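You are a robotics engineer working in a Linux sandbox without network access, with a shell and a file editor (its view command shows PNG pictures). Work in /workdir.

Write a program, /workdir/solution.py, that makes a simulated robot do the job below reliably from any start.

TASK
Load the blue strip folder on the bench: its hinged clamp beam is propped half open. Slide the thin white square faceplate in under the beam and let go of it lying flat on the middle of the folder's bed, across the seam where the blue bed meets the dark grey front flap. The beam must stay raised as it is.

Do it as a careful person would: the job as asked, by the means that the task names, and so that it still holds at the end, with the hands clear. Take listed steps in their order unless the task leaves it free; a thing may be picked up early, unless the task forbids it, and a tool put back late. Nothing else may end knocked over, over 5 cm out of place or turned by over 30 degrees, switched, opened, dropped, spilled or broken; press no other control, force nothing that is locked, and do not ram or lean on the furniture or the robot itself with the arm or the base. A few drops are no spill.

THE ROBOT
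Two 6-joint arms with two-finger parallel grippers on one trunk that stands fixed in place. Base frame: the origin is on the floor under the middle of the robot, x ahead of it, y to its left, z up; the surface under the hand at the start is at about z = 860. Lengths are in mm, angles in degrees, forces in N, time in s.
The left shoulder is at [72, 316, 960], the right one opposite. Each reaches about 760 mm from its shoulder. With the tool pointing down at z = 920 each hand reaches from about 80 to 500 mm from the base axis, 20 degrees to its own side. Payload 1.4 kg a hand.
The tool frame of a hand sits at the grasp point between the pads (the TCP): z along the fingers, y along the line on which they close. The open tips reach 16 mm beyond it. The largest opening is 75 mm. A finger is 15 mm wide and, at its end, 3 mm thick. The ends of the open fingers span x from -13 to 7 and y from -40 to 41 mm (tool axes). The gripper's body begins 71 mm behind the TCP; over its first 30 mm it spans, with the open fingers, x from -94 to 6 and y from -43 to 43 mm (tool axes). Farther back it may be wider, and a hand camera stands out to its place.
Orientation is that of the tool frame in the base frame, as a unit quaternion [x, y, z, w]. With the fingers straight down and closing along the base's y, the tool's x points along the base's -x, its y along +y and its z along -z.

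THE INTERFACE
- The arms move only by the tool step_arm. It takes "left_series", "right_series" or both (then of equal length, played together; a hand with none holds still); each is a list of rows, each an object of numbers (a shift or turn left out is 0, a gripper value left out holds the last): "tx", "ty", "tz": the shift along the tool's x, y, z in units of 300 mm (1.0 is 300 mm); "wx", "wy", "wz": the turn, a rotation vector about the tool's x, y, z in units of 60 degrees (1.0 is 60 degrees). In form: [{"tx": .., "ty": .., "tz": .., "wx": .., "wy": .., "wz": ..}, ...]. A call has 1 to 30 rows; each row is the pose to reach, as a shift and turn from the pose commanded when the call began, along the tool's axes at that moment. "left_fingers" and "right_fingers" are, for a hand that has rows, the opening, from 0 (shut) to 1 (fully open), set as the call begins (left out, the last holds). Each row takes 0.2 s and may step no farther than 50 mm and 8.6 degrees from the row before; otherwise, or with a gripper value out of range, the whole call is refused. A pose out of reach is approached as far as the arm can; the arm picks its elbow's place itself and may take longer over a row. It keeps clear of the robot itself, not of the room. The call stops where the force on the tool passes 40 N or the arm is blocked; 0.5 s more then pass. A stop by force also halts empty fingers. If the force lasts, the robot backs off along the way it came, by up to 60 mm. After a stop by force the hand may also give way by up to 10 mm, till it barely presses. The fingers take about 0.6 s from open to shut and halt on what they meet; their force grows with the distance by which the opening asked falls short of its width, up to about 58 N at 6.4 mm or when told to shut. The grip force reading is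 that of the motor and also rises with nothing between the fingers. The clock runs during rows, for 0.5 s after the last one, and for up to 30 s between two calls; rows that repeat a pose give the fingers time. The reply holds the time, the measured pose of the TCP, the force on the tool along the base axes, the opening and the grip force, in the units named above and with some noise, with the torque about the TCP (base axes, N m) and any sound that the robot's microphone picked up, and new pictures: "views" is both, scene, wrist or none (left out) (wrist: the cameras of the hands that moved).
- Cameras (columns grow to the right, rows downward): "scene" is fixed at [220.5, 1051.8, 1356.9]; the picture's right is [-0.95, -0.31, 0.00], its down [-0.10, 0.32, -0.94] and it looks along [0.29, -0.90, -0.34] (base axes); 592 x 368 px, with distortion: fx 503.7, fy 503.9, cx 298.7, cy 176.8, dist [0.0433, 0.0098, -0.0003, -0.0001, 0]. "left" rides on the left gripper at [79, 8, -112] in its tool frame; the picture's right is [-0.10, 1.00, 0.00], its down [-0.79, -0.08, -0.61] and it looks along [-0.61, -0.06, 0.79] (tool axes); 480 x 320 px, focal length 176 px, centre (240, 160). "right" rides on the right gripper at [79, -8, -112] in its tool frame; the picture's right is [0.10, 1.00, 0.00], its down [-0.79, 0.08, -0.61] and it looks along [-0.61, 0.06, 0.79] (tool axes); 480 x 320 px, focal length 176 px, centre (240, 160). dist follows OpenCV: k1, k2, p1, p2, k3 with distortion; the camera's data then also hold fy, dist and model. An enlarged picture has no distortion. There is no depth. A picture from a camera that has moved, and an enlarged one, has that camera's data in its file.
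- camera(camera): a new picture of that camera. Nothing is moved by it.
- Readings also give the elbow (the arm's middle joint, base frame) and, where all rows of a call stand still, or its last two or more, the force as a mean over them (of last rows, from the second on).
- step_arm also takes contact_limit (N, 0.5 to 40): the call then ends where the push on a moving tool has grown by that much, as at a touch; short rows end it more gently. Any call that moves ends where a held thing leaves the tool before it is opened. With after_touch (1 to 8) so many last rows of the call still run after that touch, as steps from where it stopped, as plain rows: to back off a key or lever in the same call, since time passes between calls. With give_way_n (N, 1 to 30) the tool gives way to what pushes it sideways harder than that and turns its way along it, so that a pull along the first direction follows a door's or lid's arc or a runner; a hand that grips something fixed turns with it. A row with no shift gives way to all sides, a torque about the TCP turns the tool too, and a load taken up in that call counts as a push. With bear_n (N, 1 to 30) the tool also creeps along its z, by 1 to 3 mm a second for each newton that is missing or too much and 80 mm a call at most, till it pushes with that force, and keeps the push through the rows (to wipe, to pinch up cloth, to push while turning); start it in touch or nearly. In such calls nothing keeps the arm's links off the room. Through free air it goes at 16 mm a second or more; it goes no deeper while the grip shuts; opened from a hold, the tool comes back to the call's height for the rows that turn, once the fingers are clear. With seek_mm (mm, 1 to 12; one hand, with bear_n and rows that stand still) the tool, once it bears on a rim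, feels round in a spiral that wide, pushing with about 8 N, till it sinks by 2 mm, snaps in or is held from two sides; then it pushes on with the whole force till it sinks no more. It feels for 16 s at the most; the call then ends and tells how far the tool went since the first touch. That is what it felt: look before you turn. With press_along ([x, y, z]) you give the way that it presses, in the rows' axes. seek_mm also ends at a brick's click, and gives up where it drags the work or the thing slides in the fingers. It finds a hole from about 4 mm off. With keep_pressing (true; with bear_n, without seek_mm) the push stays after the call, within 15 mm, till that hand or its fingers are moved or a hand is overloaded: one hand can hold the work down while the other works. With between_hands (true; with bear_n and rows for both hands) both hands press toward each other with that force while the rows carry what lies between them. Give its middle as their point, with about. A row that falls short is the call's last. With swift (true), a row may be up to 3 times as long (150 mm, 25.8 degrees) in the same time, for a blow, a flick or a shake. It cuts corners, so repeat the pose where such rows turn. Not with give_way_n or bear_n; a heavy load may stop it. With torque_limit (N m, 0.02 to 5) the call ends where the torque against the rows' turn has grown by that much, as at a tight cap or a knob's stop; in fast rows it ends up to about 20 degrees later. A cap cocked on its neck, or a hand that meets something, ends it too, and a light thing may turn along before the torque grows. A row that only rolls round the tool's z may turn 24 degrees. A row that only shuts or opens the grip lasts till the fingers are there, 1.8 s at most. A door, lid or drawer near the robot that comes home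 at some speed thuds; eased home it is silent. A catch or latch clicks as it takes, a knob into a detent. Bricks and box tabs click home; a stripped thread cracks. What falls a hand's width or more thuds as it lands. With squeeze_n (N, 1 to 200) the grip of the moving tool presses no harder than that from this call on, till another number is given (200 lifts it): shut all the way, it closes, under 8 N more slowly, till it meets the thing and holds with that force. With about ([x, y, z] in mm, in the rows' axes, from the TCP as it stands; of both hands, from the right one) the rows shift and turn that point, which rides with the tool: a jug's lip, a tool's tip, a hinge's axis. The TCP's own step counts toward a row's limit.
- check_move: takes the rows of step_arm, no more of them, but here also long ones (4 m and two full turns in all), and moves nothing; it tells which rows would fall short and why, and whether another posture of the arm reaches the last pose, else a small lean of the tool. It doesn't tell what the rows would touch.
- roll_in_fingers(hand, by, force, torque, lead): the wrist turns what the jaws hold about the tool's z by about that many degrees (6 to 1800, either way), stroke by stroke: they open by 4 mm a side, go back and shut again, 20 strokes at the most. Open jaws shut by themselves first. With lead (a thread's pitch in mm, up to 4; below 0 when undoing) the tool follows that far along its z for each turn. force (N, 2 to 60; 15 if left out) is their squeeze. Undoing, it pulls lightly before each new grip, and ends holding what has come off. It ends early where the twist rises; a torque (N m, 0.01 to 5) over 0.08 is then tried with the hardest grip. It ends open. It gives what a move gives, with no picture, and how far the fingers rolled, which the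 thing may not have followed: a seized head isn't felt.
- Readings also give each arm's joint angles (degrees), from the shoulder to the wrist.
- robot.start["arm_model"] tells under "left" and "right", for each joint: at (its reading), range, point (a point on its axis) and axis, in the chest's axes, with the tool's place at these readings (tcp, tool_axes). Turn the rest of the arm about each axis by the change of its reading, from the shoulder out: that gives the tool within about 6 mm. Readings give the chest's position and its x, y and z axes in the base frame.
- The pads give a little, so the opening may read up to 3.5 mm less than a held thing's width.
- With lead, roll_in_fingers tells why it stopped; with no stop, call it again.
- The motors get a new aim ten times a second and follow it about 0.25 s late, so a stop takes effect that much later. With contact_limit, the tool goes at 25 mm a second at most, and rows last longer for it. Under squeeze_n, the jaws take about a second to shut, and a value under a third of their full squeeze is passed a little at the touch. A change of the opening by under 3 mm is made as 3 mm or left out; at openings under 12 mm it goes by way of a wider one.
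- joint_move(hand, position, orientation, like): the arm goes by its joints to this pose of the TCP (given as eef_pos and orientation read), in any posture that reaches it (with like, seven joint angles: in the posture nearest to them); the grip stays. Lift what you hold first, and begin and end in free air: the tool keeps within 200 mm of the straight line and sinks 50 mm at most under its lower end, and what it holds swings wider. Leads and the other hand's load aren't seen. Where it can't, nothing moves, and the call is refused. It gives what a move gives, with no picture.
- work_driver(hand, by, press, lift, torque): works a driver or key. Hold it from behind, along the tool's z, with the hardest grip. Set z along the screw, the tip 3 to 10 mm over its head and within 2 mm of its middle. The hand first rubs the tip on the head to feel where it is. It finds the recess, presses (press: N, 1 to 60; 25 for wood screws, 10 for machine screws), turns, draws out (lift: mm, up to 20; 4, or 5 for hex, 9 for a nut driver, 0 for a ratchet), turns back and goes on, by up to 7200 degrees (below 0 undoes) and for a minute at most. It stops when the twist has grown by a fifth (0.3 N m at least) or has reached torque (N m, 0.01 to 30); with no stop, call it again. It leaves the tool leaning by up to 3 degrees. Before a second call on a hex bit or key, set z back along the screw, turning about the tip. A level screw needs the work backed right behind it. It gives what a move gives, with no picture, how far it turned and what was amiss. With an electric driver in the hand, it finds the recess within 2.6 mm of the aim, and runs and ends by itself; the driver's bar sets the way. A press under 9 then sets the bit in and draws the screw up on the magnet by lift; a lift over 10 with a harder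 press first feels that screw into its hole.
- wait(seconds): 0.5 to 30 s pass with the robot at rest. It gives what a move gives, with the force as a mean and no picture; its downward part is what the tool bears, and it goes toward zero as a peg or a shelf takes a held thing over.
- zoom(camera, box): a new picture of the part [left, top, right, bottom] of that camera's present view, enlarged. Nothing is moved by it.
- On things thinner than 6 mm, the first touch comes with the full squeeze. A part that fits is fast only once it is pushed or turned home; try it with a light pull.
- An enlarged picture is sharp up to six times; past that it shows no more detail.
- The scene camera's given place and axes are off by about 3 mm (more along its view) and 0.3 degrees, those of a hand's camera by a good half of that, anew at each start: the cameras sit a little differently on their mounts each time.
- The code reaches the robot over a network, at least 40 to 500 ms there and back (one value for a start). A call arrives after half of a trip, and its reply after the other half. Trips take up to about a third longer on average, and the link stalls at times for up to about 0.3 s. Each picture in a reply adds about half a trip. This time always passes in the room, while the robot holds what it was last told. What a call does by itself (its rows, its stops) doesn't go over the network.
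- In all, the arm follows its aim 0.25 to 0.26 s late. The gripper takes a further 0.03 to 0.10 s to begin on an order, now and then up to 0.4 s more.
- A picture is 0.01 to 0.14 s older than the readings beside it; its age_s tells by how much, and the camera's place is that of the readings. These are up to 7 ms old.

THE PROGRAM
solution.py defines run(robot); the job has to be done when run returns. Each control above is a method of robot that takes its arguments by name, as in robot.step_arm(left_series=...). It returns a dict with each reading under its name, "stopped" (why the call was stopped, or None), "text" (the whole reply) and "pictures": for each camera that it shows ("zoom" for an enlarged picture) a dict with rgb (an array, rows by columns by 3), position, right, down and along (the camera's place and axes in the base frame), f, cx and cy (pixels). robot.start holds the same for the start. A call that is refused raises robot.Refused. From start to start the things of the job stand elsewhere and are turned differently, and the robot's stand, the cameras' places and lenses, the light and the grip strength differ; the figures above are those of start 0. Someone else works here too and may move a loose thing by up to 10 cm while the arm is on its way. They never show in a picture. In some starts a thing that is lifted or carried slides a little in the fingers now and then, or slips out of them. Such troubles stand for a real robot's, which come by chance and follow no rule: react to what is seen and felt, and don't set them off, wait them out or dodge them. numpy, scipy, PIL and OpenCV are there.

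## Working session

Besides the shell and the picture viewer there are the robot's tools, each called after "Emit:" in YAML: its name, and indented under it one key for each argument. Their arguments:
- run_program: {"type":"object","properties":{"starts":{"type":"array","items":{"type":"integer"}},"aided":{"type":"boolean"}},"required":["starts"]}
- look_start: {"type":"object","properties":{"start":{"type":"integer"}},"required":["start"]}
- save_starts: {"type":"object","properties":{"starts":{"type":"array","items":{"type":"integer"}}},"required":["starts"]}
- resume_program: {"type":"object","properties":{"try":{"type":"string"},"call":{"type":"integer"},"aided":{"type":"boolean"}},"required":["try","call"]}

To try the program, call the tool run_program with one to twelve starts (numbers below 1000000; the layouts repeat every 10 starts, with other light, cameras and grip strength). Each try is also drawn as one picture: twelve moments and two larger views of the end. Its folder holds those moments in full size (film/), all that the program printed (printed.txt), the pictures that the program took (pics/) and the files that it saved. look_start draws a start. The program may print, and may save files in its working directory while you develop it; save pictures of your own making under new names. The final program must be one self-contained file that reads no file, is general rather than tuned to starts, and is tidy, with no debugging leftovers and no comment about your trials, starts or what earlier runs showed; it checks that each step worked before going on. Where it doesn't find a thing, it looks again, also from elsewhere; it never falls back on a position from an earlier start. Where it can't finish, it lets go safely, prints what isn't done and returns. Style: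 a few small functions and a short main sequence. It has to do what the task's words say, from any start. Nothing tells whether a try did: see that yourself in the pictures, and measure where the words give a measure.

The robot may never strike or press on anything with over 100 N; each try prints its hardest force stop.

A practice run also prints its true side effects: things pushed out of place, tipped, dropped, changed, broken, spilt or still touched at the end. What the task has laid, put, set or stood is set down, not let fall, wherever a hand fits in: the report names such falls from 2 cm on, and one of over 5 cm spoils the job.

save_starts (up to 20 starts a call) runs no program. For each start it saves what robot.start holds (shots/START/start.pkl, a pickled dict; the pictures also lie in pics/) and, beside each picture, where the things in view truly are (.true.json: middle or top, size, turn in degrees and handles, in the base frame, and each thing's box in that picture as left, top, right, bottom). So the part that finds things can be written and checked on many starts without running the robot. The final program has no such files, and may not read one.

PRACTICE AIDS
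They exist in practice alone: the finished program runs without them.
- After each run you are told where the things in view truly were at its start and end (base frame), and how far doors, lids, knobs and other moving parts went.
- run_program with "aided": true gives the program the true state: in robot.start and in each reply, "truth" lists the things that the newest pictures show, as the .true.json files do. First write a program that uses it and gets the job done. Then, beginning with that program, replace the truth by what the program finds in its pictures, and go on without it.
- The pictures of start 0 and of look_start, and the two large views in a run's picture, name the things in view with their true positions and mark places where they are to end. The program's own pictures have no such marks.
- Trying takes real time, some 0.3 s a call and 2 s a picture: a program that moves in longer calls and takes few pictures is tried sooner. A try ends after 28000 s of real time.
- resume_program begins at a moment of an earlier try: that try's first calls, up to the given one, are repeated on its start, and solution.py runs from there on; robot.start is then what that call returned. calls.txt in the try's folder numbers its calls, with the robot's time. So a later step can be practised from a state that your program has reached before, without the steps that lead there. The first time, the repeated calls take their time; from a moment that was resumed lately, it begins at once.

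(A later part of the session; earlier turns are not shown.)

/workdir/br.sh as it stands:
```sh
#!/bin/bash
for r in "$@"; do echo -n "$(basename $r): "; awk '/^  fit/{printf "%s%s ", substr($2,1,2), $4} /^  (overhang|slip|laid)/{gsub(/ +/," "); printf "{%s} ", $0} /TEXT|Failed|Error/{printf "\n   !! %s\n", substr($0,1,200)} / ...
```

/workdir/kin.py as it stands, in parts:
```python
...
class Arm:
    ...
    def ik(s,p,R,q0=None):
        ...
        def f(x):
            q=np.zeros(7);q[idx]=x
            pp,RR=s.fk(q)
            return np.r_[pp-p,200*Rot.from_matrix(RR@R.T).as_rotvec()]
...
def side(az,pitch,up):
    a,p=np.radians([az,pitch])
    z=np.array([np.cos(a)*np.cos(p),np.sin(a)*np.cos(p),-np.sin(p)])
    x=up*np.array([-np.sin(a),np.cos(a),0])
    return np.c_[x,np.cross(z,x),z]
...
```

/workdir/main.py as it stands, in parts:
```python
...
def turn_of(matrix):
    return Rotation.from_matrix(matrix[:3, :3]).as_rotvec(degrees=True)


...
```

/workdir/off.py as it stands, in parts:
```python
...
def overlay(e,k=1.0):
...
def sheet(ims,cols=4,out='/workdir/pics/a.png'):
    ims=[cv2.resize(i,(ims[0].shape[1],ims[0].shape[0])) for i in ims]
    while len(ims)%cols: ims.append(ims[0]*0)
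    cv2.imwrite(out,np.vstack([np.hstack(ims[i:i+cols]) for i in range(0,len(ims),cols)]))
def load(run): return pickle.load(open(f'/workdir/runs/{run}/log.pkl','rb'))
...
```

Emit:
run_program:
  starts: [1020,2131,3242,4354,5465,6576,7687,8798,9809,10910]

```text
start 1020: the program ran to its end; ended at 43 s after 37 calls; force stops 0; side effects: none; picture: runs/009_start1020/film.png
truly, at the start (base frame, mm): blank faceplate middle [570.0, 370.0, 899.0], turned 90.0 degrees; folder bed top [620.0, 80.0, 980.0], turned 90.0 degrees; aluminium spacer middle [360.0, -280.0, 866.0], turned -90.0 degrees; aluminium spacer middle [420.0, -280.0, 866.0], turned -90.0 degrees; aluminium spacer middle [480.0, -280.0, 866.0], turned -90.0 degrees; steel strap free end middle [369.0, 440.0, 860.0], turned to 0.0 degrees (shut 0.0, open 110.0); steel strap middle [430.0, 440.0, 860.0], turned -90.0 degrees; steel strap free end middle [369.0, 380.0, 860.0], turned to 0.0 degrees (shut 0.0, open 110.0); steel strap middle [430.0, 380.0, 860.0], turned -90.0 degrees; steel strap free end middle [369.0, 320.0, 860.0], turned to 0.0 degrees (shut 0.0, open 110.0); profile connector middle [370.0, 880.0, 871.0], turned -90.0 degrees; pillar drill chuck guard middle [467.0, -519.0, 1059.0], turned to 0.0 degrees (shut 0.0, open 110.0); steel strap middle [430.0, 320.0, 860.0], turned -90.0 degrees; pillar drill chuck middle [520.0, -520.0, 1051.0], turned to 0.0 degrees (shut 0.0, open 360.0); pillar drill quill middle [520.0, -520.0, 1119.0], slid to -0.0 (shut 0.0, open 65.0); rough packer middle [570.0, 370.0, 877.0], turned 180.0 degrees
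truly, at the end (base frame, mm): blank faceplate middle [619.0, 80.0, 985.0], turned 89.0 degrees; folder bed top [620.0, 80.0, 980.0], turned 90.0 degrees; aluminium spacer middle [360.0, -280.0, 866.0], turned -90.0 degrees; aluminium spacer middle [420.0, -280.0, 866.0], turned -90.0 degrees; aluminium spacer middle [480.0, -280.0, 866.0], turned -90.0 degrees; strip folder apron middle [552.0, 80.0, 973.0], turned to -0.0 degrees (shut 0.0, open 100.0); strip folder clamp lock middle [670.0, -19.0, 1027.0], turned to 90.0 degrees (shut 0.0, open 90.0); pillar drill chuck guard middle [467.0, -519.0, 1059.0], turned to 0.0 degrees (shut 0.0, open 110.0); strip folder clamp beam middle [719.0, 80.0, 1045.0], turned to 46.6 degrees (shut 0.0, open 105.0); pillar drill chuck middle [520.0, -520.0, 1051.0], turned to 0.0 degrees (shut 0.0, open 360.0); steel strap middle [430.0, 320.0, 860.0], turned -90.0 degrees; steel strap free end middle [369.0, 320.0, 860.0], turned to 0.0 degrees (shut 0.0, open 110.0); pillar drill quill middle [520.0, -520.0, 1119.0], slid to -0.0 (shut 0.0, open 65.0); safety goggles middle [380.0, -720.0, 897.0], turned -100.0 degrees; steel strap middle [430.0, 380.0, 860.0], turned -90.0 degrees; steel strap free end middle [369.0, 380.0, 860.0], turned to 0.0 degrees (shut 0.0, open 110.0)
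truly, parts that move: steel strap free end turns from 0 (shut) to 110 (open) degrees: 0 at the start, 0 to 0 on the way, 0 at the end; steel strap free end turns from 0 (shut) to 110 (open) degrees: 0 at the start, 0 to 0 on the way, 0 at the end; steel strap free end turns from 0 (shut) to 110 (open) degrees: 0 at the start, 0 to 0 on the way, 0 at the end; pillar drill chuck guard turns from 0 (shut) to 110 (open) degrees: 0 at the start, 0 to 0 on the way, 0 at the end; pillar drill chuck turns from 0 (shut) to 360 (open) degrees: 0 at the start, 0 to 0 on the way, 0 at the end; pillar drill quill slides from 0 (shut) to 65 (open) mm: -0 at the start, -0 to -0 on the way, -0 at the end; strip folder apron turns from 0 (shut) to 100 (open) degrees: -0 at the start, -0 to -0 on the way, -0 at the end; air punch right button slides from 0 (shut) to 5 (open) mm: -0 at the start, -0 to -0 on the way, -0 at the end
The plate lies on the bed, 3 mm from the middle of the seam and 1 degrees from square.

start 2131: the program ran to its end; ended at 52 s after 40 calls; force stops 0; side effects: none; picture: runs/009_start2131/film.png
truly, at the start (base frame, mm): blank faceplate middle [620.0, 320.0, 899.0], turned 90.0 degrees; folder bed top [670.0, 30.0, 980.0], turned 90.0 degrees; steel strap free end middle [419.0, 270.0, 860.0], turned to 0.0 degrees (shut 0.0, open 110.0); steel strap free end middle [419.0, 330.0, 860.0], turned to 0.0 degrees (shut 0.0, open 110.0); steel strap middle [480.0, 270.0, 860.0], turned -90.0 degrees; steel strap middle [480.0, 330.0, 860.0], turned -90.0 degrees; steel strap free end middle [419.0, 390.0, 860.0], turned to 0.0 degrees (shut 0.0, open 110.0); aluminium spacer middle [410.0, -330.0, 866.0], turned -90.0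 degrees; steel strap middle [480.0, 390.0, 860.0], turned -90.0 degrees; aluminium spacer middle [470.0, -330.0, 866.0], turned -90.0 degrees; rough packer middle [620.0, 320.0, 877.0], turned 180.0 degrees; aluminium spacer middle [530.0, -330.0, 866.0], turned -90.0 degrees; profile connector middle [420.0, 577.0, 871.0], turned -90.0 degrees; strip folder apron middle [602.0, 30.0, 973.0], turned to -0.0 degrees (shut 0.0, open 100.0); pillar drill chuck guard middle [517.0, -569.0, 1059.0], turned to 0.0 degrees (shut 0.0, open 110.0); pillar drill chuck middle [570.0, -570.0, 1051.0], turned to 0.0 degrees (shut 0.0, open 360.0)
truly, at the end (base frame, mm): blank faceplate middle [670.0, 33.0, 985.0], turned 88.0 degrees; folder bed top [670.0, 30.0, 980.0], turned 90.0 degrees; aluminium spacer middle [410.0, -330.0, 866.0], turned -90.0 degrees; aluminium spacer middle [470.0, -330.0, 866.0], turned -90.0 degrees; strip folder apron middle [602.0, 30.0, 973.0], turned to -0.0 degrees (shut 0.0, open 100.0); aluminium spacer middle [530.0, -330.0, 866.0], turned -90.0 degrees; strip folder clamp lock middle [720.0, -69.0, 1027.0], turned to 90.0 degrees (shut 0.0, open 90.0); strip folder clamp beam middle [769.0, 30.0, 1045.0], turned to 46.6 degrees (shut 0.0, open 105.0); steel strap middle [480.0, 270.0, 860.0], turned -90.0 degrees; steel strap free end middle [419.0, 270.0, 860.0], turned to 0.0 degrees (shut 0.0, open 110.0); pillar drill chuck guard middle [517.0, -569.0, 1059.0], turned to 0.0 degrees (shut 0.0, open 110.0); pillar drill chuck middle [570.0, -570.0, 1051.0], turned to 0.0 degrees (shut 0.0, open 360.0); steel strap middle [480.0, 330.0, 860.0], turned -90.0 degrees; steel strap free end middle [419.0, 330.0, 860.0], turned to 0.0 degrees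 (shut 0.0, open 110.0); rough packer middle [620.0, 320.0, 877.0], turned -180.0 degrees; pillar drill quill middle [570.0, -570.0, 1119.0], slid to -0.0 (shut 0.0, open 65.0)
truly, parts that move: steel strap free end turns from 0 (shut) to 110 (open) degrees: 0 at the start, 0 to 0 on the way, 0 at the end; steel strap free end turns from 0 (shut) to 110 (open) degrees: 0 at the start, 0 to 0 on the way, 0 at the end; steel strap free end turns from 0 (shut) to 110 (open) degrees: 0 at the start, 0 to 0 on the way, 0 at the end; strip folder apron turns from 0 (shut) to 100 (open) degrees: -0 at the start, -0 to -0 on the way, -0 at the end; pillar drill chuck guard turns from 0 (shut) to 110 (open) degrees: 0 at the start, 0 to 0 on the way, 0 at the end; pillar drill chuck turns from 0 (shut) to 360 (open) degrees: 0 at the start, 0 to 0 on the way, 0 at the end; air punch right button slides from 0 (shut) to 5 (open) mm: -0 at the start, -0 to -0 on the way, -0 at the end; strip folder clamp beam turns from 0 (shut) to 105 (open) degrees: 46.6 at the start, 46.6 to 46.6 on the way, 46.6 at the end
The plate lies on the bed, 4 mm from the middle of the seam and 2 degrees from square.

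start 3242: the program ran to its end; ended at 52 s after 39 calls; force stops 0; side effects: none; picture: runs/009_start3242/film.png
truly, at the start (base frame, mm): blank faceplate middle [620.0, 320.0, 899.0], turned 90.0 degrees; folder bed top [670.0, 30.0, 980.0], turned 90.0 degrees; steel strap free end middle [419.0, 330.0, 860.0], turned to 0.0 degrees (shut 0.0, open 110.0); steel strap free end middle [419.0, 270.0, 860.0], turned to 0.0 degrees (shut 0.0, open 110.0); steel strap middle [480.0, 330.0, 860.0], turned -90.0 degrees; steel strap middle [480.0, 270.0, 860.0], turned -90.0 degrees; steel strap free end middle [419.0, 390.0, 860.0], turned to 0.0 degrees (shut 0.0, open 110.0); aluminium spacer middle [410.0, -330.0, 866.0], turned -90.0 degrees; steel strap middle [480.0, 390.0, 860.0], turned -90.0 degrees; aluminium spacer middle [470.0, -330.0, 866.0], turned -90.0 degrees; rough packer middle [620.0, 320.0, 877.0], turned 180.0 degrees; aluminium spacer middle [530.0, -330.0, 866.0], turned -90.0 degrees; profile connector middle [420.0, 622.0, 871.0], turned -90.0 degrees; air punch right button middle [540.0, 590.0, 930.0], slid to -0.0 (shut 0.0, open 5.0); strip folder apron middle [602.0, 30.0, 973.0], turned to -0.0 degrees (shut 0.0, open 100.0); pillar drill chuck guard middle [517.0, -569.0, 1059.0], turned to 0.0 degrees (shut 0.0, open 110.0)
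truly, at the end (base frame, mm): blank faceplate middle [672.0, 29.0, 985.0], turned 87.0 degrees; folder bed top [670.0, 30.0, 980.0], turned 90.0 degrees; aluminium spacer middle [410.0, -330.0, 866.0], turned -90.0 degrees; aluminium spacer middle [470.0, -330.0, 866.0], turned -90.0 degrees; strip folder apron middle [602.0, 30.0, 973.0], turned to -0.0 degrees (shut 0.0, open 100.0); aluminium spacer middle [530.0, -330.0, 866.0], turned -90.0 degrees; strip folder clamp lock middle [720.0, -69.0, 1027.0], turned to 90.0 degrees (shut 0.0, open 90.0); strip folder clamp beam middle [769.0, 30.0, 1045.0], turned to 46.6 degrees (shut 0.0, open 105.0); steel strap middle [480.0, 270.0, 860.0], turned -90.0 degrees; steel strap free end middle [419.0, 270.0, 860.0], turned to 0.0 degrees (shut 0.0, open 110.0); pillar drill chuck guard middle [517.0, -569.0, 1059.0], turned to 0.0 degrees (shut 0.0, open 110.0); steel strap middle [480.0, 330.0, 860.0], turned -90.0 degrees; steel strap free end middle [419.0, 330.0, 860.0], turned to 0.0 degrees (shut 0.0, open 110.0); rough packer middle [620.0, 320.0, 877.0], turned -180.0 degrees; pillar drill quill middle [570.0, -570.0, 1119.0], slid to -0.0 (shut 0.0, open 65.0)
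truly, parts that move: steel strap free end turns from 0 (shut) to 110 (open) degrees: 0 at the start, 0 to 0 on the way, 0 at the end; steel strap free end turns from 0 (shut) to 110 (open) degrees: 0 at the start, 0 to 0 on the way, 0 at the end; steel strap free end turns from 0 (shut) to 110 (open) degrees: 0 at the start, 0 to 0 on the way, 0 at the end; air punch right button slides from 0 (shut) to 5 (open) mm: -0 at the start, -0 to -0 on the way, -0 at the end; strip folder apron turns from 0 (shut) to 100 (open) degrees: -0 at the start, -0 to -0 on the way, -0 at the end; pillar drill chuck guard turns from 0 (shut) to 110 (open) degrees: 0 at the start, 0 to 0 on the way, 0 at the end; strip folder clamp beam turns from 0 (shut) to 105 (open) degrees: 46.6 at the start, 46.6 to 46.6 on the way, 46.6 at the end; strip folder clamp lock turns from 0 (shut) to 90 (open) degrees: 90 at the start, 90 to 90 on the way, 90 at the end
The plate lies on the bed, 1 mm from the middle of the seam and 3 degrees from square.

start 4354: the program ran to its end; ended at 45 s after 41 calls; force stops 0; side effects: none; picture: runs/009_start4354/film.png
truly, at the start (base frame, mm): blank faceplate middle [620.0, 320.0, 899.0], turned 90.0 degrees; folder bed top [670.0, 30.0, 980.0], turned 90.0 degrees; steel strap free end middle [419.0, 330.0, 860.0], turned to 0.0 degrees (shut 0.0, open 110.0); steel strap free end middle [419.0, 270.0, 860.0], turned to 0.0 degrees (shut 0.0, open 110.0); steel strap middle [480.0, 330.0, 860.0], turned -90.0 degrees; steel strap middle [480.0, 270.0, 860.0], turned -90.0 degrees; steel strap free end middle [419.0, 390.0, 860.0], turned to 0.0 degrees (shut 0.0, open 110.0); aluminium spacer middle [410.0, -330.0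, 866.0], turned -90.0 degrees; steel strap middle [480.0, 390.0, 860.0], turned -90.0 degrees; aluminium spacer middle [470.0, -330.0, 866.0], turned -90.0 degrees; rough packer middle [620.0, 320.0, 877.0], turned 180.0 degrees; aluminium spacer middle [530.0, -330.0, 866.0], turned -90.0 degrees; air punch right button middle [540.0, 590.0, 930.0], slid to -0.0 (shut 0.0, open 5.0); strip folder apron middle [602.0, 30.0, 973.0], turned to -0.0 degrees (shut 0.0, open 100.0); pillar drill chuck guard middle [517.0, -569.0, 1059.0], turned to 0.0 degrees (shut 0.0, open 110.0); pillar drill chuck middle [570.0, -570.0, 1051.0], turned to 0.0 degrees (shut 0.0, open 360.0)
truly, at the end (base frame, mm): blank faceplate middle [669.0, 34.0, 985.0], turned 90.0 degrees; folder bed top [670.0, 30.0, 980.0], turned 90.0 degrees; aluminium spacer middle [410.0, -330.0, 866.0], turned -90.0 degrees; aluminium spacer middle [470.0, -330.0, 866.0], turned -90.0 degrees; strip folder apron middle [602.0, 30.0, 973.0], turned to -0.0 degrees (shut 0.0, open 100.0); aluminium spacer middle [530.0, -330.0, 866.0], turned -90.0 degrees; strip folder clamp lock middle [720.0, -69.0, 1027.0], turned to 90.0 degrees (shut 0.0, open 90.0); strip folder clamp beam middle [769.0, 30.0, 1045.0], turned to 46.6 degrees (shut 0.0, open 105.0); steel strap middle [480.0, 270.0, 860.0], turned -90.0 degrees; steel strap free end middle [419.0, 270.0, 860.0], turned to 0.0 degrees (shut 0.0, open 110.0); pillar drill chuck guard middle [517.0, -569.0, 1059.0], turned to 0.0 degrees (shut 0.0, open 110.0); pillar drill chuck middle [570.0, -570.0, 1051.0], turned to 0.0 degrees (shut 0.0, open 360.0); steel strap middle [480.0, 330.0, 860.0], turned -90.0 degrees; steel strap free end middle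 [419.0, 330.0, 860.0], turned to 0.0 degrees (shut 0.0, open 110.0); rough packer middle [620.0, 320.0, 877.0], turned -180.0 degrees; pillar drill quill middle [570.0, -570.0, 1119.0], slid to -0.0 (shut 0.0, open 65.0)
truly, parts that move: steel strap free end turns from 0 (shut) to 110 (open) degrees: 0 at the start, 0 to 0 on the way, 0 at the end; steel strap free end turns from 0 (shut) to 110 (open) degrees: 0 at the start, 0 to 0 on the way, 0 at the end; steel strap free end turns from 0 (shut) to 110 (open) degrees: 0 at the start, 0 to 0 on the way, 0 at the end; air punch right button slides from 0 (shut) to 5 (open) mm: -0 at the start, -0 to -0 on the way, -0 at the end; strip folder apron turns from 0 (shut) to 100 (open) degrees: -0 at the start, -0 to -0 on the way, -0 at the end; pillar drill chuck guard turns from 0 (shut) to 110 (open) degrees: 0 at the start, 0 to 0 on the way, 0 at the end; pillar drill chuck turns from 0 (shut) to 360 (open) degrees: 0 at the start, 0 to 0 on the way, 0 at the end; strip folder clamp beam turns from 0 (shut) to 105 (open) degrees: 46.6 at the start, 46.6 to 46.6 on the way, 46.6 at the end
The plate lies on the bed, 3 mm from the middle of the seam and 0 degrees from square.

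start 5465: the program ran to its end; ended at 46 s after 38 calls; force stops 0; side effects: none; picture: runs/009_start5465/film.png
truly, at the start (base frame, mm): blank faceplate middle [620.0, 320.0, 899.0], turned 90.0 degrees; folder bed top [670.0, 30.0, 980.0], turned 90.0 degrees; steel strap free end middle [419.0, 330.0, 860.0], turned to 0.0 degrees (shut 0.0, open 110.0); steel strap free end middle [419.0, 270.0, 860.0], turned to 0.0 degrees (shut 0.0, open 110.0); steel strap middle [480.0, 330.0, 860.0], turned -90.0 degrees; steel strap middle [480.0, 270.0, 860.0], turned -90.0 degrees; steel strap free end middle [419.0, 390.0, 860.0], turned to 0.0 degrees (shut 0.0, open 110.0); aluminium spacer middle [410.0, -330.0, 866.0], turned -90.0 degrees; steel strap middle [480.0, 390.0, 860.0], turned -90.0 degrees; aluminium spacer middle [470.0, -330.0, 866.0], turned -90.0 degrees; rough packer middle [620.0, 320.0, 877.0], turned 180.0 degrees; aluminium spacer middle [530.0, -330.0, 866.0], turned -90.0 degrees; strip folder apron middle [602.0, 30.0, 973.0], turned to -0.0 degrees (shut 0.0, open 100.0); pillar drill chuck guard middle [517.0, -569.0, 1059.0], turned to 0.0 degrees (shut 0.0, open 110.0); pillar drill chuck middle [570.0, -570.0, 1051.0], turned to 0.0 degrees (shut 0.0, open 360.0); pillar drill quill middle [570.0, -570.0, 1119.0], slid to -0.0 (shut 0.0, open 65.0)
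truly, at the end (base frame, mm): blank faceplate middle [670.0, 34.0, 985.0], turned 89.0 degrees; folder bed top [670.0, 30.0, 980.0], turned 90.0 degrees; aluminium spacer middle [410.0, -330.0, 866.0], turned -90.0 degrees; aluminium spacer middle [470.0, -330.0, 866.0], turned -90.0 degrees; strip folder apron middle [602.0, 30.0, 973.0], turned to -0.0 degrees (shut 0.0, open 100.0); aluminium spacer middle [530.0, -330.0, 866.0], turned -90.0 degrees; strip folder clamp lock middle [720.0, -69.0, 1027.0], turned to 90.0 degrees (shut 0.0, open 90.0); strip folder clamp beam middle [769.0, 30.0, 1045.0], turned to 46.6 degrees (shut 0.0, open 105.0); steel strap free end middle [419.0, 270.0, 860.0], turned to 0.0 degrees (shut 0.0, open 110.0); pillar drill chuck guard middle [517.0, -569.0, 1059.0], turned to 0.0 degrees (shut 0.0, open 110.0); steel strap free end middle [419.0, 330.0, 860.0], turned to 0.0 degrees (shut 0.0, open 110.0); pillar drill chuck middle [570.0, -570.0, 1051.0], turned to 0.0 degrees (shut 0.0, open 360.0); rough packer middle [620.0, 320.0, 877.0], turned -180.0 degrees; pillar drill quill middle [570.0, -570.0, 1119.0], slid to -0.0 (shut 0.0, open 65.0)
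truly, parts that move: steel strap free end turns from 0 (shut) to 110 (open) degrees: 0 at the start, 0 to 0 on the way, 0 at the end; steel strap free end turns from 0 (shut) to 110 (open) degrees: 0 at the start, 0 to 0 on the way, 0 at the end; steel strap free end turns from 0 (shut) to 110 (open) degrees: 0 at the start, 0 to 0 on the way, 0 at the end; strip folder apron turns from 0 (shut) to 100 (open) degrees: -0 at the start, -0 to -0 on the way, -0 at the end; pillar drill chuck guard turns from 0 (shut) to 110 (open) degrees: 0 at the start, 0 to 0 on the way, 0 at the end; pillar drill chuck turns from 0 (shut) to 360 (open) degrees: 0 at the start, 0 to 0 on the way, 0 at the end; pillar drill quill slides from 0 (shut) to 65 (open) mm: -0 at the start, -0 to -0 on the way, -0 at the end; air punch right button slides from 0 (shut) to 5 (open) mm: -0 at the start, -0 to -0 on the way, -0 at the end
The plate lies on the bed, 4 mm from the middle of the seam and 1 degrees from square.

start 6576: the program ran to its end; ended at 46 s after 44 calls; force stops 0; side effects: none; picture: runs/009_start6576/film.png
truly, at the start (base frame, mm): blank faceplate middle [620.0, 320.0, 899.0], turned 90.0 degrees; folder bed top [670.0, 30.0, 980.0], turned 90.0 degrees; steel strap free end middle [419.0, 270.0, 860.0], turned to 0.0 degrees (shut 0.0, open 110.0); steel strap free end middle [419.0, 330.0, 860.0], turned to 0.0 degrees (shut 0.0, open 110.0); steel strap middle [480.0, 270.0, 860.0], turned -90.0 degrees; steel strap middle [480.0, 330.0, 860.0], turned -90.0 degrees; steel strap free end middle [419.0, 390.0, 860.0], turned to 0.0 degrees (shut 0.0, open 110.0); aluminium spacer middle [410.0, -330.0, 866.0], turned -90.0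 degrees; steel strap middle [480.0, 390.0, 860.0], turned -90.0 degrees; rough packer middle [620.0, 320.0, 877.0], turned 180.0 degrees; aluminium spacer middle [530.0, -330.0, 866.0], turned -90.0 degrees; strip folder apron middle [602.0, 30.0, 973.0], turned to -0.0 degrees (shut 0.0, open 100.0); pillar drill chuck guard middle [517.0, -569.0, 1059.0], turned to 0.0 degrees (shut 0.0, open 110.0); pillar drill chuck middle [570.0, -570.0, 1051.0], turned to 0.0 degrees (shut 0.0, open 360.0); pillar drill quill middle [570.0, -570.0, 1119.0], slid to -0.0 (shut 0.0, open 65.0)
truly, at the end (base frame, mm): blank faceplate middle [672.0, 31.0, 985.0], turned 90.0 degrees; folder bed top [670.0, 30.0, 980.0], turned 90.0 degrees; aluminium spacer middle [410.0, -330.0, 866.0], turned -90.0 degrees; aluminium spacer middle [470.0, -330.0, 866.0], turned -90.0 degrees; strip folder apron middle [602.0, 30.0, 973.0], turned to -0.0 degrees (shut 0.0, open 100.0); aluminium spacer middle [530.0, -330.0, 866.0], turned -90.0 degrees; strip folder clamp lock middle [720.0, -69.0, 1027.0], turned to 90.0 degrees (shut 0.0, open 90.0); strip folder clamp beam middle [769.0, 30.0, 1045.0], turned to 46.6 degrees (shut 0.0, open 105.0); steel strap free end middle [419.0, 270.0, 860.0], turned to 0.0 degrees (shut 0.0, open 110.0); steel strap middle [480.0, 270.0, 860.0], turned -90.0 degrees; pillar drill chuck guard middle [517.0, -569.0, 1059.0], turned to 0.0 degrees (shut 0.0, open 110.0); steel strap free end middle [419.0, 330.0, 860.0], turned to 0.0 degrees (shut 0.0, open 110.0); steel strap middle [480.0, 330.0, 860.0], turned -90.0 degrees; pillar drill chuck middle [570.0, -570.0, 1051.0], turned to 0.0 degrees (shut 0.0, open 360.0); rough packer middle [620.0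, 320.0, 877.0], turned -180.0 degrees; pillar drill quill middle [570.0, -570.0, 1119.0], slid to -0.0 (shut 0.0, open 65.0)
truly, parts that move: steel strap free end turns from 0 (shut) to 110 (open) degrees: 0 at the start, 0 to 0 on the way, 0 at the end; steel strap free end turns from 0 (shut) to 110 (open) degrees: 0 at the start, 0 to 0 on the way, 0 at the end; steel strap free end turns from 0 (shut) to 110 (open) degrees: 0 at the start, 0 to 0 on the way, 0 at the end; strip folder apron turns from 0 (shut) to 100 (open) degrees: -0 at the start, -0 to -0 on the way, -0 at the end; pillar drill chuck guard turns from 0 (shut) to 110 (open) degrees: 0 at the start, 0 to 0 on the way, 0 at the end; pillar drill chuck turns from 0 (shut) to 360 (open) degrees: 0 at the start, 0 to 0 on the way, 0 at the end; pillar drill quill slides from 0 (shut) to 65 (open) mm: -0 at the start, -0 to -0 on the way, -0 at the end; air punch right button slides from 0 (shut) to 5 (open) mm: -0 at the start, -0 to -0 on the way, -0 at the end
The plate lies on the bed, 2 mm from the middle of the seam and 0 degrees from square.

start 7687: the program ran to its end; ended at 49 s after 42 calls; force stops 0; side effects: none; picture: runs/009_start7687/film.png
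truly, at the start (base frame, mm): blank faceplate middle [570.0, 370.0, 899.0], turned 90.0 degrees; folder bed top [620.0, 80.0, 980.0], turned 90.0 degrees; aluminium spacer middle [360.0, -280.0, 866.0], turned -90.0 degrees; aluminium spacer middle [420.0, -280.0, 866.0], turned -90.0 degrees; aluminium spacer middle [480.0, -280.0, 866.0], turned -90.0 degrees; steel strap free end middle [369.0, 440.0, 860.0], turned to 0.0 degrees (shut 0.0, open 110.0); steel strap middle [430.0, 440.0, 860.0], turned -90.0 degrees; air punch right button middle [490.0, 640.0, 930.0], slid to -0.0 (shut 0.0, open 5.0); steel strap free end middle [369.0, 380.0, 860.0], turned to 0.0 degrees (shut 0.0, open 110.0); profile connector middle [370.0, 858.0, 871.0], turned -90.0 degrees; steel strap middle [430.0, 380.0, 860.0], turned -90.0 degrees; steel strap free end middle [369.0, 320.0, 860.0], turned to 0.0 degrees (shut 0.0, open 110.0); pillar drill chuck guard middle [467.0, -519.0, 1059.0], turned to 0.0 degrees (shut 0.0, open 110.0); pillar drill chuck middle [520.0, -520.0, 1051.0], turned to 0.0 degrees (shut 0.0, open 360.0); steel strap middle [430.0, 320.0, 860.0], turned -90.0 degrees; pillar drill quill middle [520.0, -520.0, 1119.0], slid to -0.0 (shut 0.0, open 65.0)
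truly, at the end (base frame, mm): blank faceplate middle [620.0, 82.0, 985.0], turned 89.0 degrees; folder bed top [620.0, 80.0, 980.0], turned 90.0 degrees; aluminium spacer middle [360.0, -280.0, 866.0], turned -90.0 degrees; aluminium spacer middle [420.0, -280.0, 866.0], turned -90.0 degrees; aluminium spacer middle [480.0, -280.0, 866.0], turned -90.0 degrees; strip folder apron middle [552.0, 80.0, 973.0], turned to -0.0 degrees (shut 0.0, open 100.0); strip folder clamp lock middle [670.0, -19.0, 1027.0], turned to 90.0 degrees (shut 0.0, open 90.0); pillar drill chuck guard middle [467.0, -519.0, 1059.0], turned to 0.0 degrees (shut 0.0, open 110.0); strip folder clamp beam middle [719.0, 80.0, 1045.0], turned to 46.6 degrees (shut 0.0, open 105.0); pillar drill chuck middle [520.0, -520.0, 1051.0], turned to 0.0 degrees (shut 0.0, open 360.0); steel strap free end middle [369.0, 320.0, 860.0], turned to 0.0 degrees (shut 0.0, open 110.0); steel strap middle [430.0, 320.0, 860.0], turned -90.0 degrees; pillar drill quill middle [520.0, -520.0, 1119.0], slid to -0.0 (shut 0.0, open 65.0); steel strap free end middle [369.0, 380.0, 860.0], turned to 0.0 degrees (shut 0.0, open 110.0); safety goggles middle [380.0, -720.0, 897.0], turned -100.0 degrees; steel strap middle [430.0, 380.0, 860.0], turned -90.0 degrees
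truly, parts that move: steel strap free end turns from 0 (shut) to 110 (open) degrees: 0 at the start, 0 to 0 on the way, 0 at the end; air punch right button slides from 0 (shut) to 5 (open) mm: -0 at the start, -0 to -0 on the way, -0 at the end; steel strap free end turns from 0 (shut) to 110 (open) degrees: 0 at the start, 0 to 0 on the way, 0 at the end; steel strap free end turns from 0 (shut) to 110 (open) degrees: 0 at the start, 0 to 0 on the way, 0 at the end; pillar drill chuck guard turns from 0 (shut) to 110 (open) degrees: 0 at the start, 0 to 0 on the way, 0 at the end; pillar drill chuck turns from 0 (shut) to 360 (open) degrees: 0 at the start, 0 to 0 on the way, 0 at the end; pillar drill quill slides from 0 (shut) to 65 (open) mm: -0 at the start, -0 to -0 on the way, -0 at the end; strip folder apron turns from 0 (shut) to 100 (open) degrees: -0 at the start, -0 to -0 on the way, -0 at the end
The plate lies on the bed, 2 mm from the middle of the seam and 1 degrees from square.

start 8798: the program ran to its end; ended at 46 s after 38 calls; force stops 0; side effects: none; picture: runs/009_start8798/film.png
truly, at the start (base frame, mm): blank faceplate middle [620.0, 320.0, 899.0], turned 90.0 degrees; folder bed top [670.0, 30.0, 980.0], turned 90.0 degrees; steel strap free end middle [419.0, 330.0, 860.0], turned to 0.0 degrees (shut 0.0, open 110.0); steel strap free end middle [419.0, 270.0, 860.0], turned to 0.0 degrees (shut 0.0, open 110.0); steel strap middle [480.0, 330.0, 860.0], turned -90.0 degrees; steel strap middle [480.0, 270.0, 860.0], turned -90.0 degrees; steel strap free end middle [419.0, 390.0, 860.0], turned to 0.0 degrees (shut 0.0, open 110.0); aluminium spacer middle [410.0, -330.0, 866.0], turned -90.0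 degrees; steel strap middle [480.0, 390.0, 860.0], turned -90.0 degrees; aluminium spacer middle [470.0, -330.0, 866.0], turned -90.0 degrees; rough packer middle [620.0, 320.0, 877.0], turned 180.0 degrees; aluminium spacer middle [530.0, -330.0, 866.0], turned -90.0 degrees; air punch right button middle [540.0, 590.0, 930.0], slid to -0.0 (shut 0.0, open 5.0); strip folder apron middle [602.0, 30.0, 973.0], turned to -0.0 degrees (shut 0.0, open 100.0); pillar drill chuck guard middle [517.0, -569.0, 1059.0], turned to 0.0 degrees (shut 0.0, open 110.0); pillar drill chuck middle [570.0, -570.0, 1051.0], turned to 0.0 degrees (shut 0.0, open 360.0)
truly, at the end (base frame, mm): blank faceplate middle [670.0, 31.0, 985.0], turned 90.0 degrees; folder bed top [670.0, 30.0, 980.0], turned 90.0 degrees; aluminium spacer middle [410.0, -330.0, 866.0], turned -90.0 degrees; aluminium spacer middle [470.0, -330.0, 866.0], turned -90.0 degrees; strip folder apron middle [602.0, 30.0, 973.0], turned to -0.0 degrees (shut 0.0, open 100.0); aluminium spacer middle [530.0, -330.0, 866.0], turned -90.0 degrees; strip folder clamp lock middle [720.0, -69.0, 1027.0], turned to 90.0 degrees (shut 0.0, open 90.0); strip folder clamp beam middle [769.0, 30.0, 1045.0], turned to 46.6 degrees (shut 0.0, open 105.0); steel strap middle [480.0, 270.0, 860.0], turned -90.0 degrees; steel strap free end middle [419.0, 270.0, 860.0], turned to 0.0 degrees (shut 0.0, open 110.0); pillar drill chuck guard middle [517.0, -569.0, 1059.0], turned to 0.0 degrees (shut 0.0, open 110.0); steel strap middle [480.0, 330.0, 860.0], turned -90.0 degrees; steel strap free end middle [419.0, 330.0, 860.0], turned to 0.0 degrees (shut 0.0, open 110.0); pillar drill chuck middle [570.0, -570.0, 1051.0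], turned to 0.0 degrees (shut 0.0, open 360.0); rough packer middle [620.0, 320.0, 877.0], turned -180.0 degrees; pillar drill quill middle [570.0, -570.0, 1119.0], slid to -0.0 (shut 0.0, open 65.0)
truly, parts that move: steel strap free end turns from 0 (shut) to 110 (open) degrees: 0 at the start, 0 to 0 on the way, 0 at the end; steel strap free end turns from 0 (shut) to 110 (open) degrees: 0 at the start, 0 to 0 on the way, 0 at the end; steel strap free end turns from 0 (shut) to 110 (open) degrees: 0 at the start, 0 to 0 on the way, 0 at the end; air punch right button slides from 0 (shut) to 5 (open) mm: -0 at the start, -0 to -0 on the way, -0 at the end; strip folder apron turns from 0 (shut) to 100 (open) degrees: -0 at the start, -0 to -0 on the way, -0 at the end; pillar drill chuck guard turns from 0 (shut) to 110 (open) degrees: 0 at the start, 0 to 0 on the way, 0 at the end; pillar drill chuck turns from 0 (shut) to 360 (open) degrees: 0 at the start, 0 to 0 on the way, 0 at the end; strip folder clamp beam turns from 0 (shut) to 105 (open) degrees: 46.6 at the start, 46.6 to 46.6 on the way, 46.6 at the end
The plate lies on the bed, 2 mm from the middle of the seam and 0 degrees from square.

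start 9809: the program ran to its end; ended at 52 s after 42 calls; force stops 0; side effects: none; picture: runs/009_start9809/film.png
truly, at the start (base frame, mm): blank faceplate middle [570.0, 370.0, 899.0], turned 90.0 degrees; folder bed top [620.0, 80.0, 980.0], turned 90.0 degrees; aluminium spacer middle [360.0, -280.0, 866.0], turned -90.0 degrees; aluminium spacer middle [420.0, -280.0, 866.0], turned -90.0 degrees; aluminium spacer middle [480.0, -280.0, 866.0], turned -90.0 degrees; steel strap free end middle [369.0, 440.0, 860.0], turned to 0.0 degrees (shut 0.0, open 110.0); steel strap middle [430.0, 440.0, 860.0], turned -90.0 degrees; steel strap free end middle [369.0, 380.0, 860.0], turned to 0.0 degrees (shut 0.0, open 110.0); air punch right button middle [490.0, 640.0, 930.0], slid to -0.0 (shut 0.0, open 5.0); steel strap middle [430.0, 380.0, 860.0], turned -90.0 degrees; steel strap free end middle [369.0, 320.0, 860.0], turned to 0.0 degrees (shut 0.0, open 110.0); pillar drill chuck guard middle [467.0, -519.0, 1059.0], turned to 0.0 degrees (shut 0.0, open 110.0); profile connector middle [370.0, 908.0, 871.0], turned -90.0 degrees; steel strap middle [430.0, 320.0, 860.0], turned -90.0 degrees; pillar drill quill middle [520.0, -520.0, 1119.0], slid to -0.0 (shut 0.0, open 65.0); rough packer middle [570.0, 370.0, 877.0], turned 180.0 degrees
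truly, at the end (base frame, mm): blank faceplate middle [619.0, 80.0, 985.0], turned 90.0 degrees; folder bed top [620.0, 80.0, 980.0], turned 90.0 degrees; aluminium spacer middle [360.0, -280.0, 866.0], turned -90.0 degrees; aluminium spacer middle [420.0, -280.0, 866.0], turned -90.0 degrees; aluminium spacer middle [480.0, -280.0, 866.0], turned -90.0 degrees; strip folder apron middle [552.0, 80.0, 973.0], turned to -0.0 degrees (shut 0.0, open 100.0); strip folder clamp lock middle [670.0, -19.0, 1027.0], turned to 90.0 degrees (shut 0.0, open 90.0); pillar drill chuck guard middle [467.0, -519.0, 1059.0], turned to 0.0 degrees (shut 0.0, open 110.0); strip folder clamp beam middle [719.0, 80.0, 1045.0], turned to 46.6 degrees (shut 0.0, open 105.0); steel strap middle [430.0, 320.0, 860.0], turned -90.0 degrees; steel strap free end middle [369.0, 320.0, 860.0], turned to 0.0 degrees (shut 0.0, open 110.0); safety goggles middle [380.0, -720.0, 897.0], turned -100.0 degrees; steel strap middle [430.0, 380.0, 860.0], turned -90.0 degrees; steel strap free end middle [369.0, 380.0, 860.0], turned to 0.0 degrees (shut 0.0, open 110.0); pillar drill switch middle [457.0, -520.0, 1220.0], turned to -0.0 degrees (shut 0.0, open 90.0); rough packer middle [570.0, 370.0, 877.0], turned 180.0 degrees
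truly, parts that move: steel strap free end turns from 0 (shut) to 110 (open) degrees: 0 at the start, 0 to 0 on the way, 0 at the end; steel strap free end turns from 0 (shut) to 110 (open) degrees: 0 at the start, 0 to 0 on the way, 0 at the end; air punch right button slides from 0 (shut) to 5 (open) mm: -0 at the start, -0 to -0 on the way, -0 at the end; steel strap free end turns from 0 (shut) to 110 (open) degrees: 0 at the start, 0 to 0 on the way, 0 at the end; pillar drill chuck guard turns from 0 (shut) to 110 (open) degrees: 0 at the start, 0 to 0 on the way, 0 at the end; pillar drill quill slides from 0 (shut) to 65 (open) mm: -0 at the start, -0 to -0 on the way, -0 at the end; strip folder apron turns from 0 (shut) to 100 (open) degrees: -0 at the start, -0 to -0 on the way, -0 at the end; strip folder clamp beam turns from 0 (shut) to 105 (open) degrees: 46.6 at the start, 46.6 to 46.6 on the way, 46.6 at the end
The plate lies on the bed, 3 mm from the middle of the seam and 0 degrees from square.

start 10910: the program ran to its end; ended at 46 s after 40 calls; force stops 0; side effects: none; picture: runs/009_start10910/film.png
truly, at the start (base frame, mm): blank faceplate middle [570.0, 370.0, 899.0], turned 90.0 degrees; folder bed top [620.0, 80.0, 980.0], turned 90.0 degrees; aluminium spacer middle [360.0, -280.0, 866.0], turned -90.0 degrees; aluminium spacer middle [420.0, -280.0, 866.0], turned -90.0 degrees; aluminium spacer middle [480.0, -280.0, 866.0], turned -90.0 degrees; steel strap free end middle [369.0, 380.0, 860.0], turned to 0.0 degrees (shut 0.0, open 110.0); air punch right button middle [490.0, 640.0, 930.0], slid to -0.0 (shut 0.0, open 5.0); steel strap middle [430.0, 380.0, 860.0], turned -90.0 degrees; steel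 strap free end middle [369.0, 320.0, 860.0], turned to 0.0 degrees (shut 0.0, open 110.0); profile connector middle [370.0, 880.0, 871.0], turned -90.0 degrees; pillar drill chuck guard middle [467.0, -519.0, 1059.0], turned to 0.0 degrees (shut 0.0, open 110.0); steel strap middle [430.0, 320.0, 860.0], turned -90.0 degrees; pillar drill chuck middle [520.0, -520.0, 1051.0], turned to 0.0 degrees (shut 0.0, open 360.0); air punch ram middle [540.0, 800.0, 994.0], slid to -0.0 (shut 0.0, open 37.0); pillar drill quill middle [520.0, -520.0, 1119.0], slid to -0.0 (shut 0.0, open 65.0); rough packer middle [570.0, 370.0, 877.0], turned 180.0 degrees
truly, at the end (base frame, mm): blank faceplate middle [618.0, 81.0, 985.0], turned 90.0 degrees; folder bed top [620.0, 80.0, 980.0], turned 90.0 degrees; aluminium spacer middle [360.0, -280.0, 866.0], turned -90.0 degrees; aluminium spacer middle [420.0, -280.0, 866.0], turned -90.0 degrees; aluminium spacer middle [480.0, -280.0, 866.0], turned -90.0 degrees; strip folder apron middle [552.0, 80.0, 973.0], turned to -0.0 degrees (shut 0.0, open 100.0); strip folder clamp lock middle [670.0, -19.0, 1027.0], turned to 90.0 degrees (shut 0.0, open 90.0); pillar drill chuck guard middle [467.0, -519.0, 1059.0], turned to 0.0 degrees (shut 0.0, open 110.0); strip folder clamp beam middle [719.0, 80.0, 1045.0], turned to 46.6 degrees (shut 0.0, open 105.0); pillar drill chuck middle [520.0, -520.0, 1051.0], turned to 0.0 degrees (shut 0.0, open 360.0); steel strap middle [430.0, 320.0, 860.0], turned -90.0 degrees; steel strap free end middle [369.0, 320.0, 860.0], turned to 0.0 degrees (shut 0.0, open 110.0); pillar drill quill middle [520.0, -520.0, 1119.0], slid to -0.0 (shut 0.0, open 65.0); steel strap middle [430.0, 380.0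, 860.0], turned -90.0 degrees; steel strap free end middle [369.0, 380.0, 860.0], turned to 0.0 degrees (shut 0.0, open 110.0); safety goggles middle [380.0, -720.0, 897.0], turned -100.0 degrees
truly, parts that move: steel strap free end turns from 0 (shut) to 110 (open) degrees: 0 at the start, 0 to 0 on the way, 0 at the end; air punch right button slides from 0 (shut) to 5 (open) mm: -0 at the start, -0 to -0 on the way, -0 at the end; steel strap free end turns from 0 (shut) to 110 (open) degrees: 0 at the start, 0 to 0 on the way, 0 at the end; pillar drill chuck guard turns from 0 (shut) to 110 (open) degrees: 0 at the start, 0 to 0 on the way, 0 at the end; pillar drill chuck turns from 0 (shut) to 360 (open) degrees: 0 at the start, 0 to 0 on the way, 0 at the end; air punch ram slides from 0 (shut) to 37 (open) mm: -0 at the start, -0 to -0 on the way, -0 at the end; pillar drill quill slides from 0 (shut) to 65 (open) mm: -0 at the start, -0 to -0 on the way, -0 at the end; strip folder apron turns from 0 (shut) to 100 (open) degrees: -0 at the start, -0 to -0 on the way, -0 at the end
The plate lies on the bed, 3 mm from the middle of the seam and 0 degrees from square.
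```

```bash
cd /workdir && ./br.sh runs/009* | cut -c1-270; cp main.py main_v2.py
```

```text
009_start1020: fo0.98 pl1.00 fo0.98 pl1.00 pl0.93 pa0.91 { overhang 20.0} pl0.95 pl0.68 w7.9 fo0.96 fo0.99 { slip [ 3.7 -5.6 0. ] rot [ 0. -0. -0.7]} fo1.00 pl0.94 { laid [-2.5 -0.1 3.6] rot [-0.4 -2.1 -0.5]} 
009_start10910: fo0.99 pl1.00 fo0.98 pl1.00 pl0.91 pa0.91 { overhang 21.0} pl0.95 pl0.77 w8 fo0.96 fo0.95 { slip [ 5. -4.7 0. ] rot [ 0. -0. -1.]} fo1.00 pl0.95 { laid [-3.2 1.3 3.1] rot [-0.4 -1.9 0.3]} 
009_start2131: fo0.97 pl1.00 fo0.97 pl1.00 pl0.91 pa0.79 { overhang 20.2} pl0.95 pl0.69 w8.1 fo0.99 fo1.00 { slip [ 2.4 -4.7 0. ] rot [ 0. -0. -0.8]} fo1.00 pl0.95 { laid [-1.7 3.5 3.3] rot [-0.4 -2.2 -2.2]} 
009_start3242: fo0.97 pl1.00 fo1.00 pl1.00 pl0.91 pa0.87 { overhang 19.9} pl1.00 pl0.76 w7.8 fo0.96 fo0.99 { slip [ 0. -3.9 0. ] rot [-0. -0. -0.9]} fo1.00 pl0.95 { laid [ 0.3 -0.8 3.4] rot [-0.4 -2.2 -3.1]} 
009_start4354: fo0.99 pl1.00 fo1.00 pl1.00 pl0.91 pa0.97 { overhang 20.8} pl0.94 pl0.70 w8 fo0.96 fo1.00 { slip [ 1.6 -3.4 0. ] rot [ 0. -0. -0.5]} fo1.00 pl0.95 { laid [-2.3 2.5 8. ] rot [-1. -2.4 -0.4]} 
009_start5465: fo0.99 pl1.00 fo0.97 pl1.00 pl0.91 pa0.94 { overhang 20.5} pl0.92 pl0.75 w8.2 fo0.96 fo1.00 { slip [ 2.4 -5.4 0. ] rot [ 0. -0. -1.3]} fo1.00 pl0.95 { laid [-0.9 4.2 3.4] rot [-0.4 -2.1 -0.8]} 
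009_start6576: fo0.99 pl1.00 fo0.98 pl1.00 pl0.91 pa0.93 { overhang 20.6} pl0.95 pl0.75 w8 fo0.99 fo0.99 { slip [ 2.4 -5.2 0. ] rot [ 0. -0. -1.2]} fo1.00 pl0.94 { laid [0.8 1.4 3.5] rot [-0.5 -2.1 -0.5]} 
009_start7687: fo0.97 pl1.00 fo0.98 pl1.00 pl0.91 pa0.85 { overhang 20.5} pl0.90 pl0.82 w7.9 fo0.97 fo1.00 { slip [ 2. -3.4 0. ] rot [-0. -0. -0.3]} fo1.00 pl0.94 { laid [-1.2 1.8 3.5] rot [-0.4 -2.1 -1. ]} 
009_start8798: fo1.00 pl1.00 fo0.98 pl1.00 pl0.91 pa0.89 { overhang 20.1} pl1.00 pl0.65 w7.8 fo0.96 fo0.98 { slip [ 3.3 -5.7 0. ] rot [ 0. -0. -1.2]} fo1.00 pl0.94 { laid [-1.5 0.7 3.5] rot [-0.4 -2.1 -0.2]} 
009_start9809: fo0.98 pl1.00 fo0.99 pl1.00 pl0.91 pa0.91 { overhang 20.6} pl0.95 pl0.68 w8 fo0.96 fo0.97 { slip [ 2.5 -3.1 0. ] rot [ 0. -0. -1.1]} fo1.00 pl0.94 { laid [-3.1 0.6 3.6] rot [-0.4 -2.1 -0.1]} 
```

```bash
cd /workdir && cat > t7.py <<'E'
from off import *
ims=[]
for r in ('009_start4354','009_start8798'):
    L=[e for e in load(r) if e.get('fits')]
    for e in (L[6],L[-2],L[-1]):
        ims.append(overlay(e,1.0)); print(r,e['tag'],[(f['tag'],f['place'][:3,3].round(1),turn_of(f['place']).round(1)) for f in e['fits']])
sheet(ims,3)
E
python3 t7.py; cat > t5.py <<'E'
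from kin import *
np.set_printoptions(precision=0,suppress=True)
st=pickle.load(open('shots/2/start.pkl','rb'))
A=Arm(st,'left')
for x,y in ((570,370),(520,370),(490,370),(470,370),(520,270),(570,470),(720,320),(690,400)):
    out=[]
    for pitch in (15,22,30):
        R=side(-12,pitch-5,1)
        p=np.array([x-41-12,y,898+19.])-16*R[:,2]
        q,e=A.ik(p,R); out.append(f'p{pitch}: J4 {q[3]:.0f} J5 {q[4]:.0f} J7 {q[6]:.0f} e {e:.0f}')
    print(x,y,' | '.join(out))
E
python3 t5.py
```

```text
009_start4354 14 [('plate_edges', array([620.2, 322.5, 895.1]), array([-0.5, -0.4,  0.8]))]
009_start4354 39 [('folder_edges', array([676.3,  37.1, 984.4]), array([ 0.5, -0.2,  1.3]))]
009_start4354 40 [('plate_edges', array([673.3,  37.5, 991.1]), array([-0.9, -2.4,  0.9]))]
009_start8798 14 [('plate_edges', array([602.1, 324.2, 898.3]), array([-0.1, -0.4, -0.4]))]
009_start8798 36 [('folder_edges', array([661.7,  25.5, 986.6]), array([-0.2,  0.3, -1. ]))]
009_start8798 37 [('plate_edges', array([661.6,  27.2, 992.1]), array([-0.4, -2.1, -1.2]))]
570 370 p15: J4 151 J5 -74 J7 -95 e 0 | p22: J4 149 J5 -56 J7 -98 e 0 | p30: J4 144 J5 -36 J7 -101 e 0
520 370 p15: J4 163 J5 -80 J7 -95 e 0 | p22: J4 160 J5 -59 J7 -99 e 0 | p30: J4 155 J5 -37 J7 -102 e 0
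490 370 p15: J4 169 J5 -84 J7 -96 e 0 | p22: J4 166 J5 -60 J7 -100 e 0 | p30: J4 161 J5 -36 J7 -103 e 0
470 370 p15: J4 174 J5 -87 J7 -96 e 0 | p22: J4 171 J5 -59 J7 -100 e 0 | p30: J4 165 J5 -34 J7 -104 e 0
520 270 p15: J4 164 J5 -83 J7 -91 e 0 | p22: J4 162 J5 -62 J7 -91 e 0 | p30: J4 156 J5 -41 J7 -91 e 0
570 470 p15: J4 142 J5 -65 J7 -99 e 0 | p22: J4 139 J5 -47 J7 -105 e 0 | p30: J4 134 J5 -28 J7 -110 e 0
720 320 p15: J4 114 J5 -55 J7 -92 e 0 | p22: J4 112 J5 -41 J7 -94 e 0 | p30: J4 107 J5 -25 J7 -96 e 0
690 400 p15: J4 120 J5 -57 J7 -95 e 0 | p22: J4 117 J5 -42 J7 -98 e 0 | p30: J4 112 J5 -26 J7 -101 e 0
```

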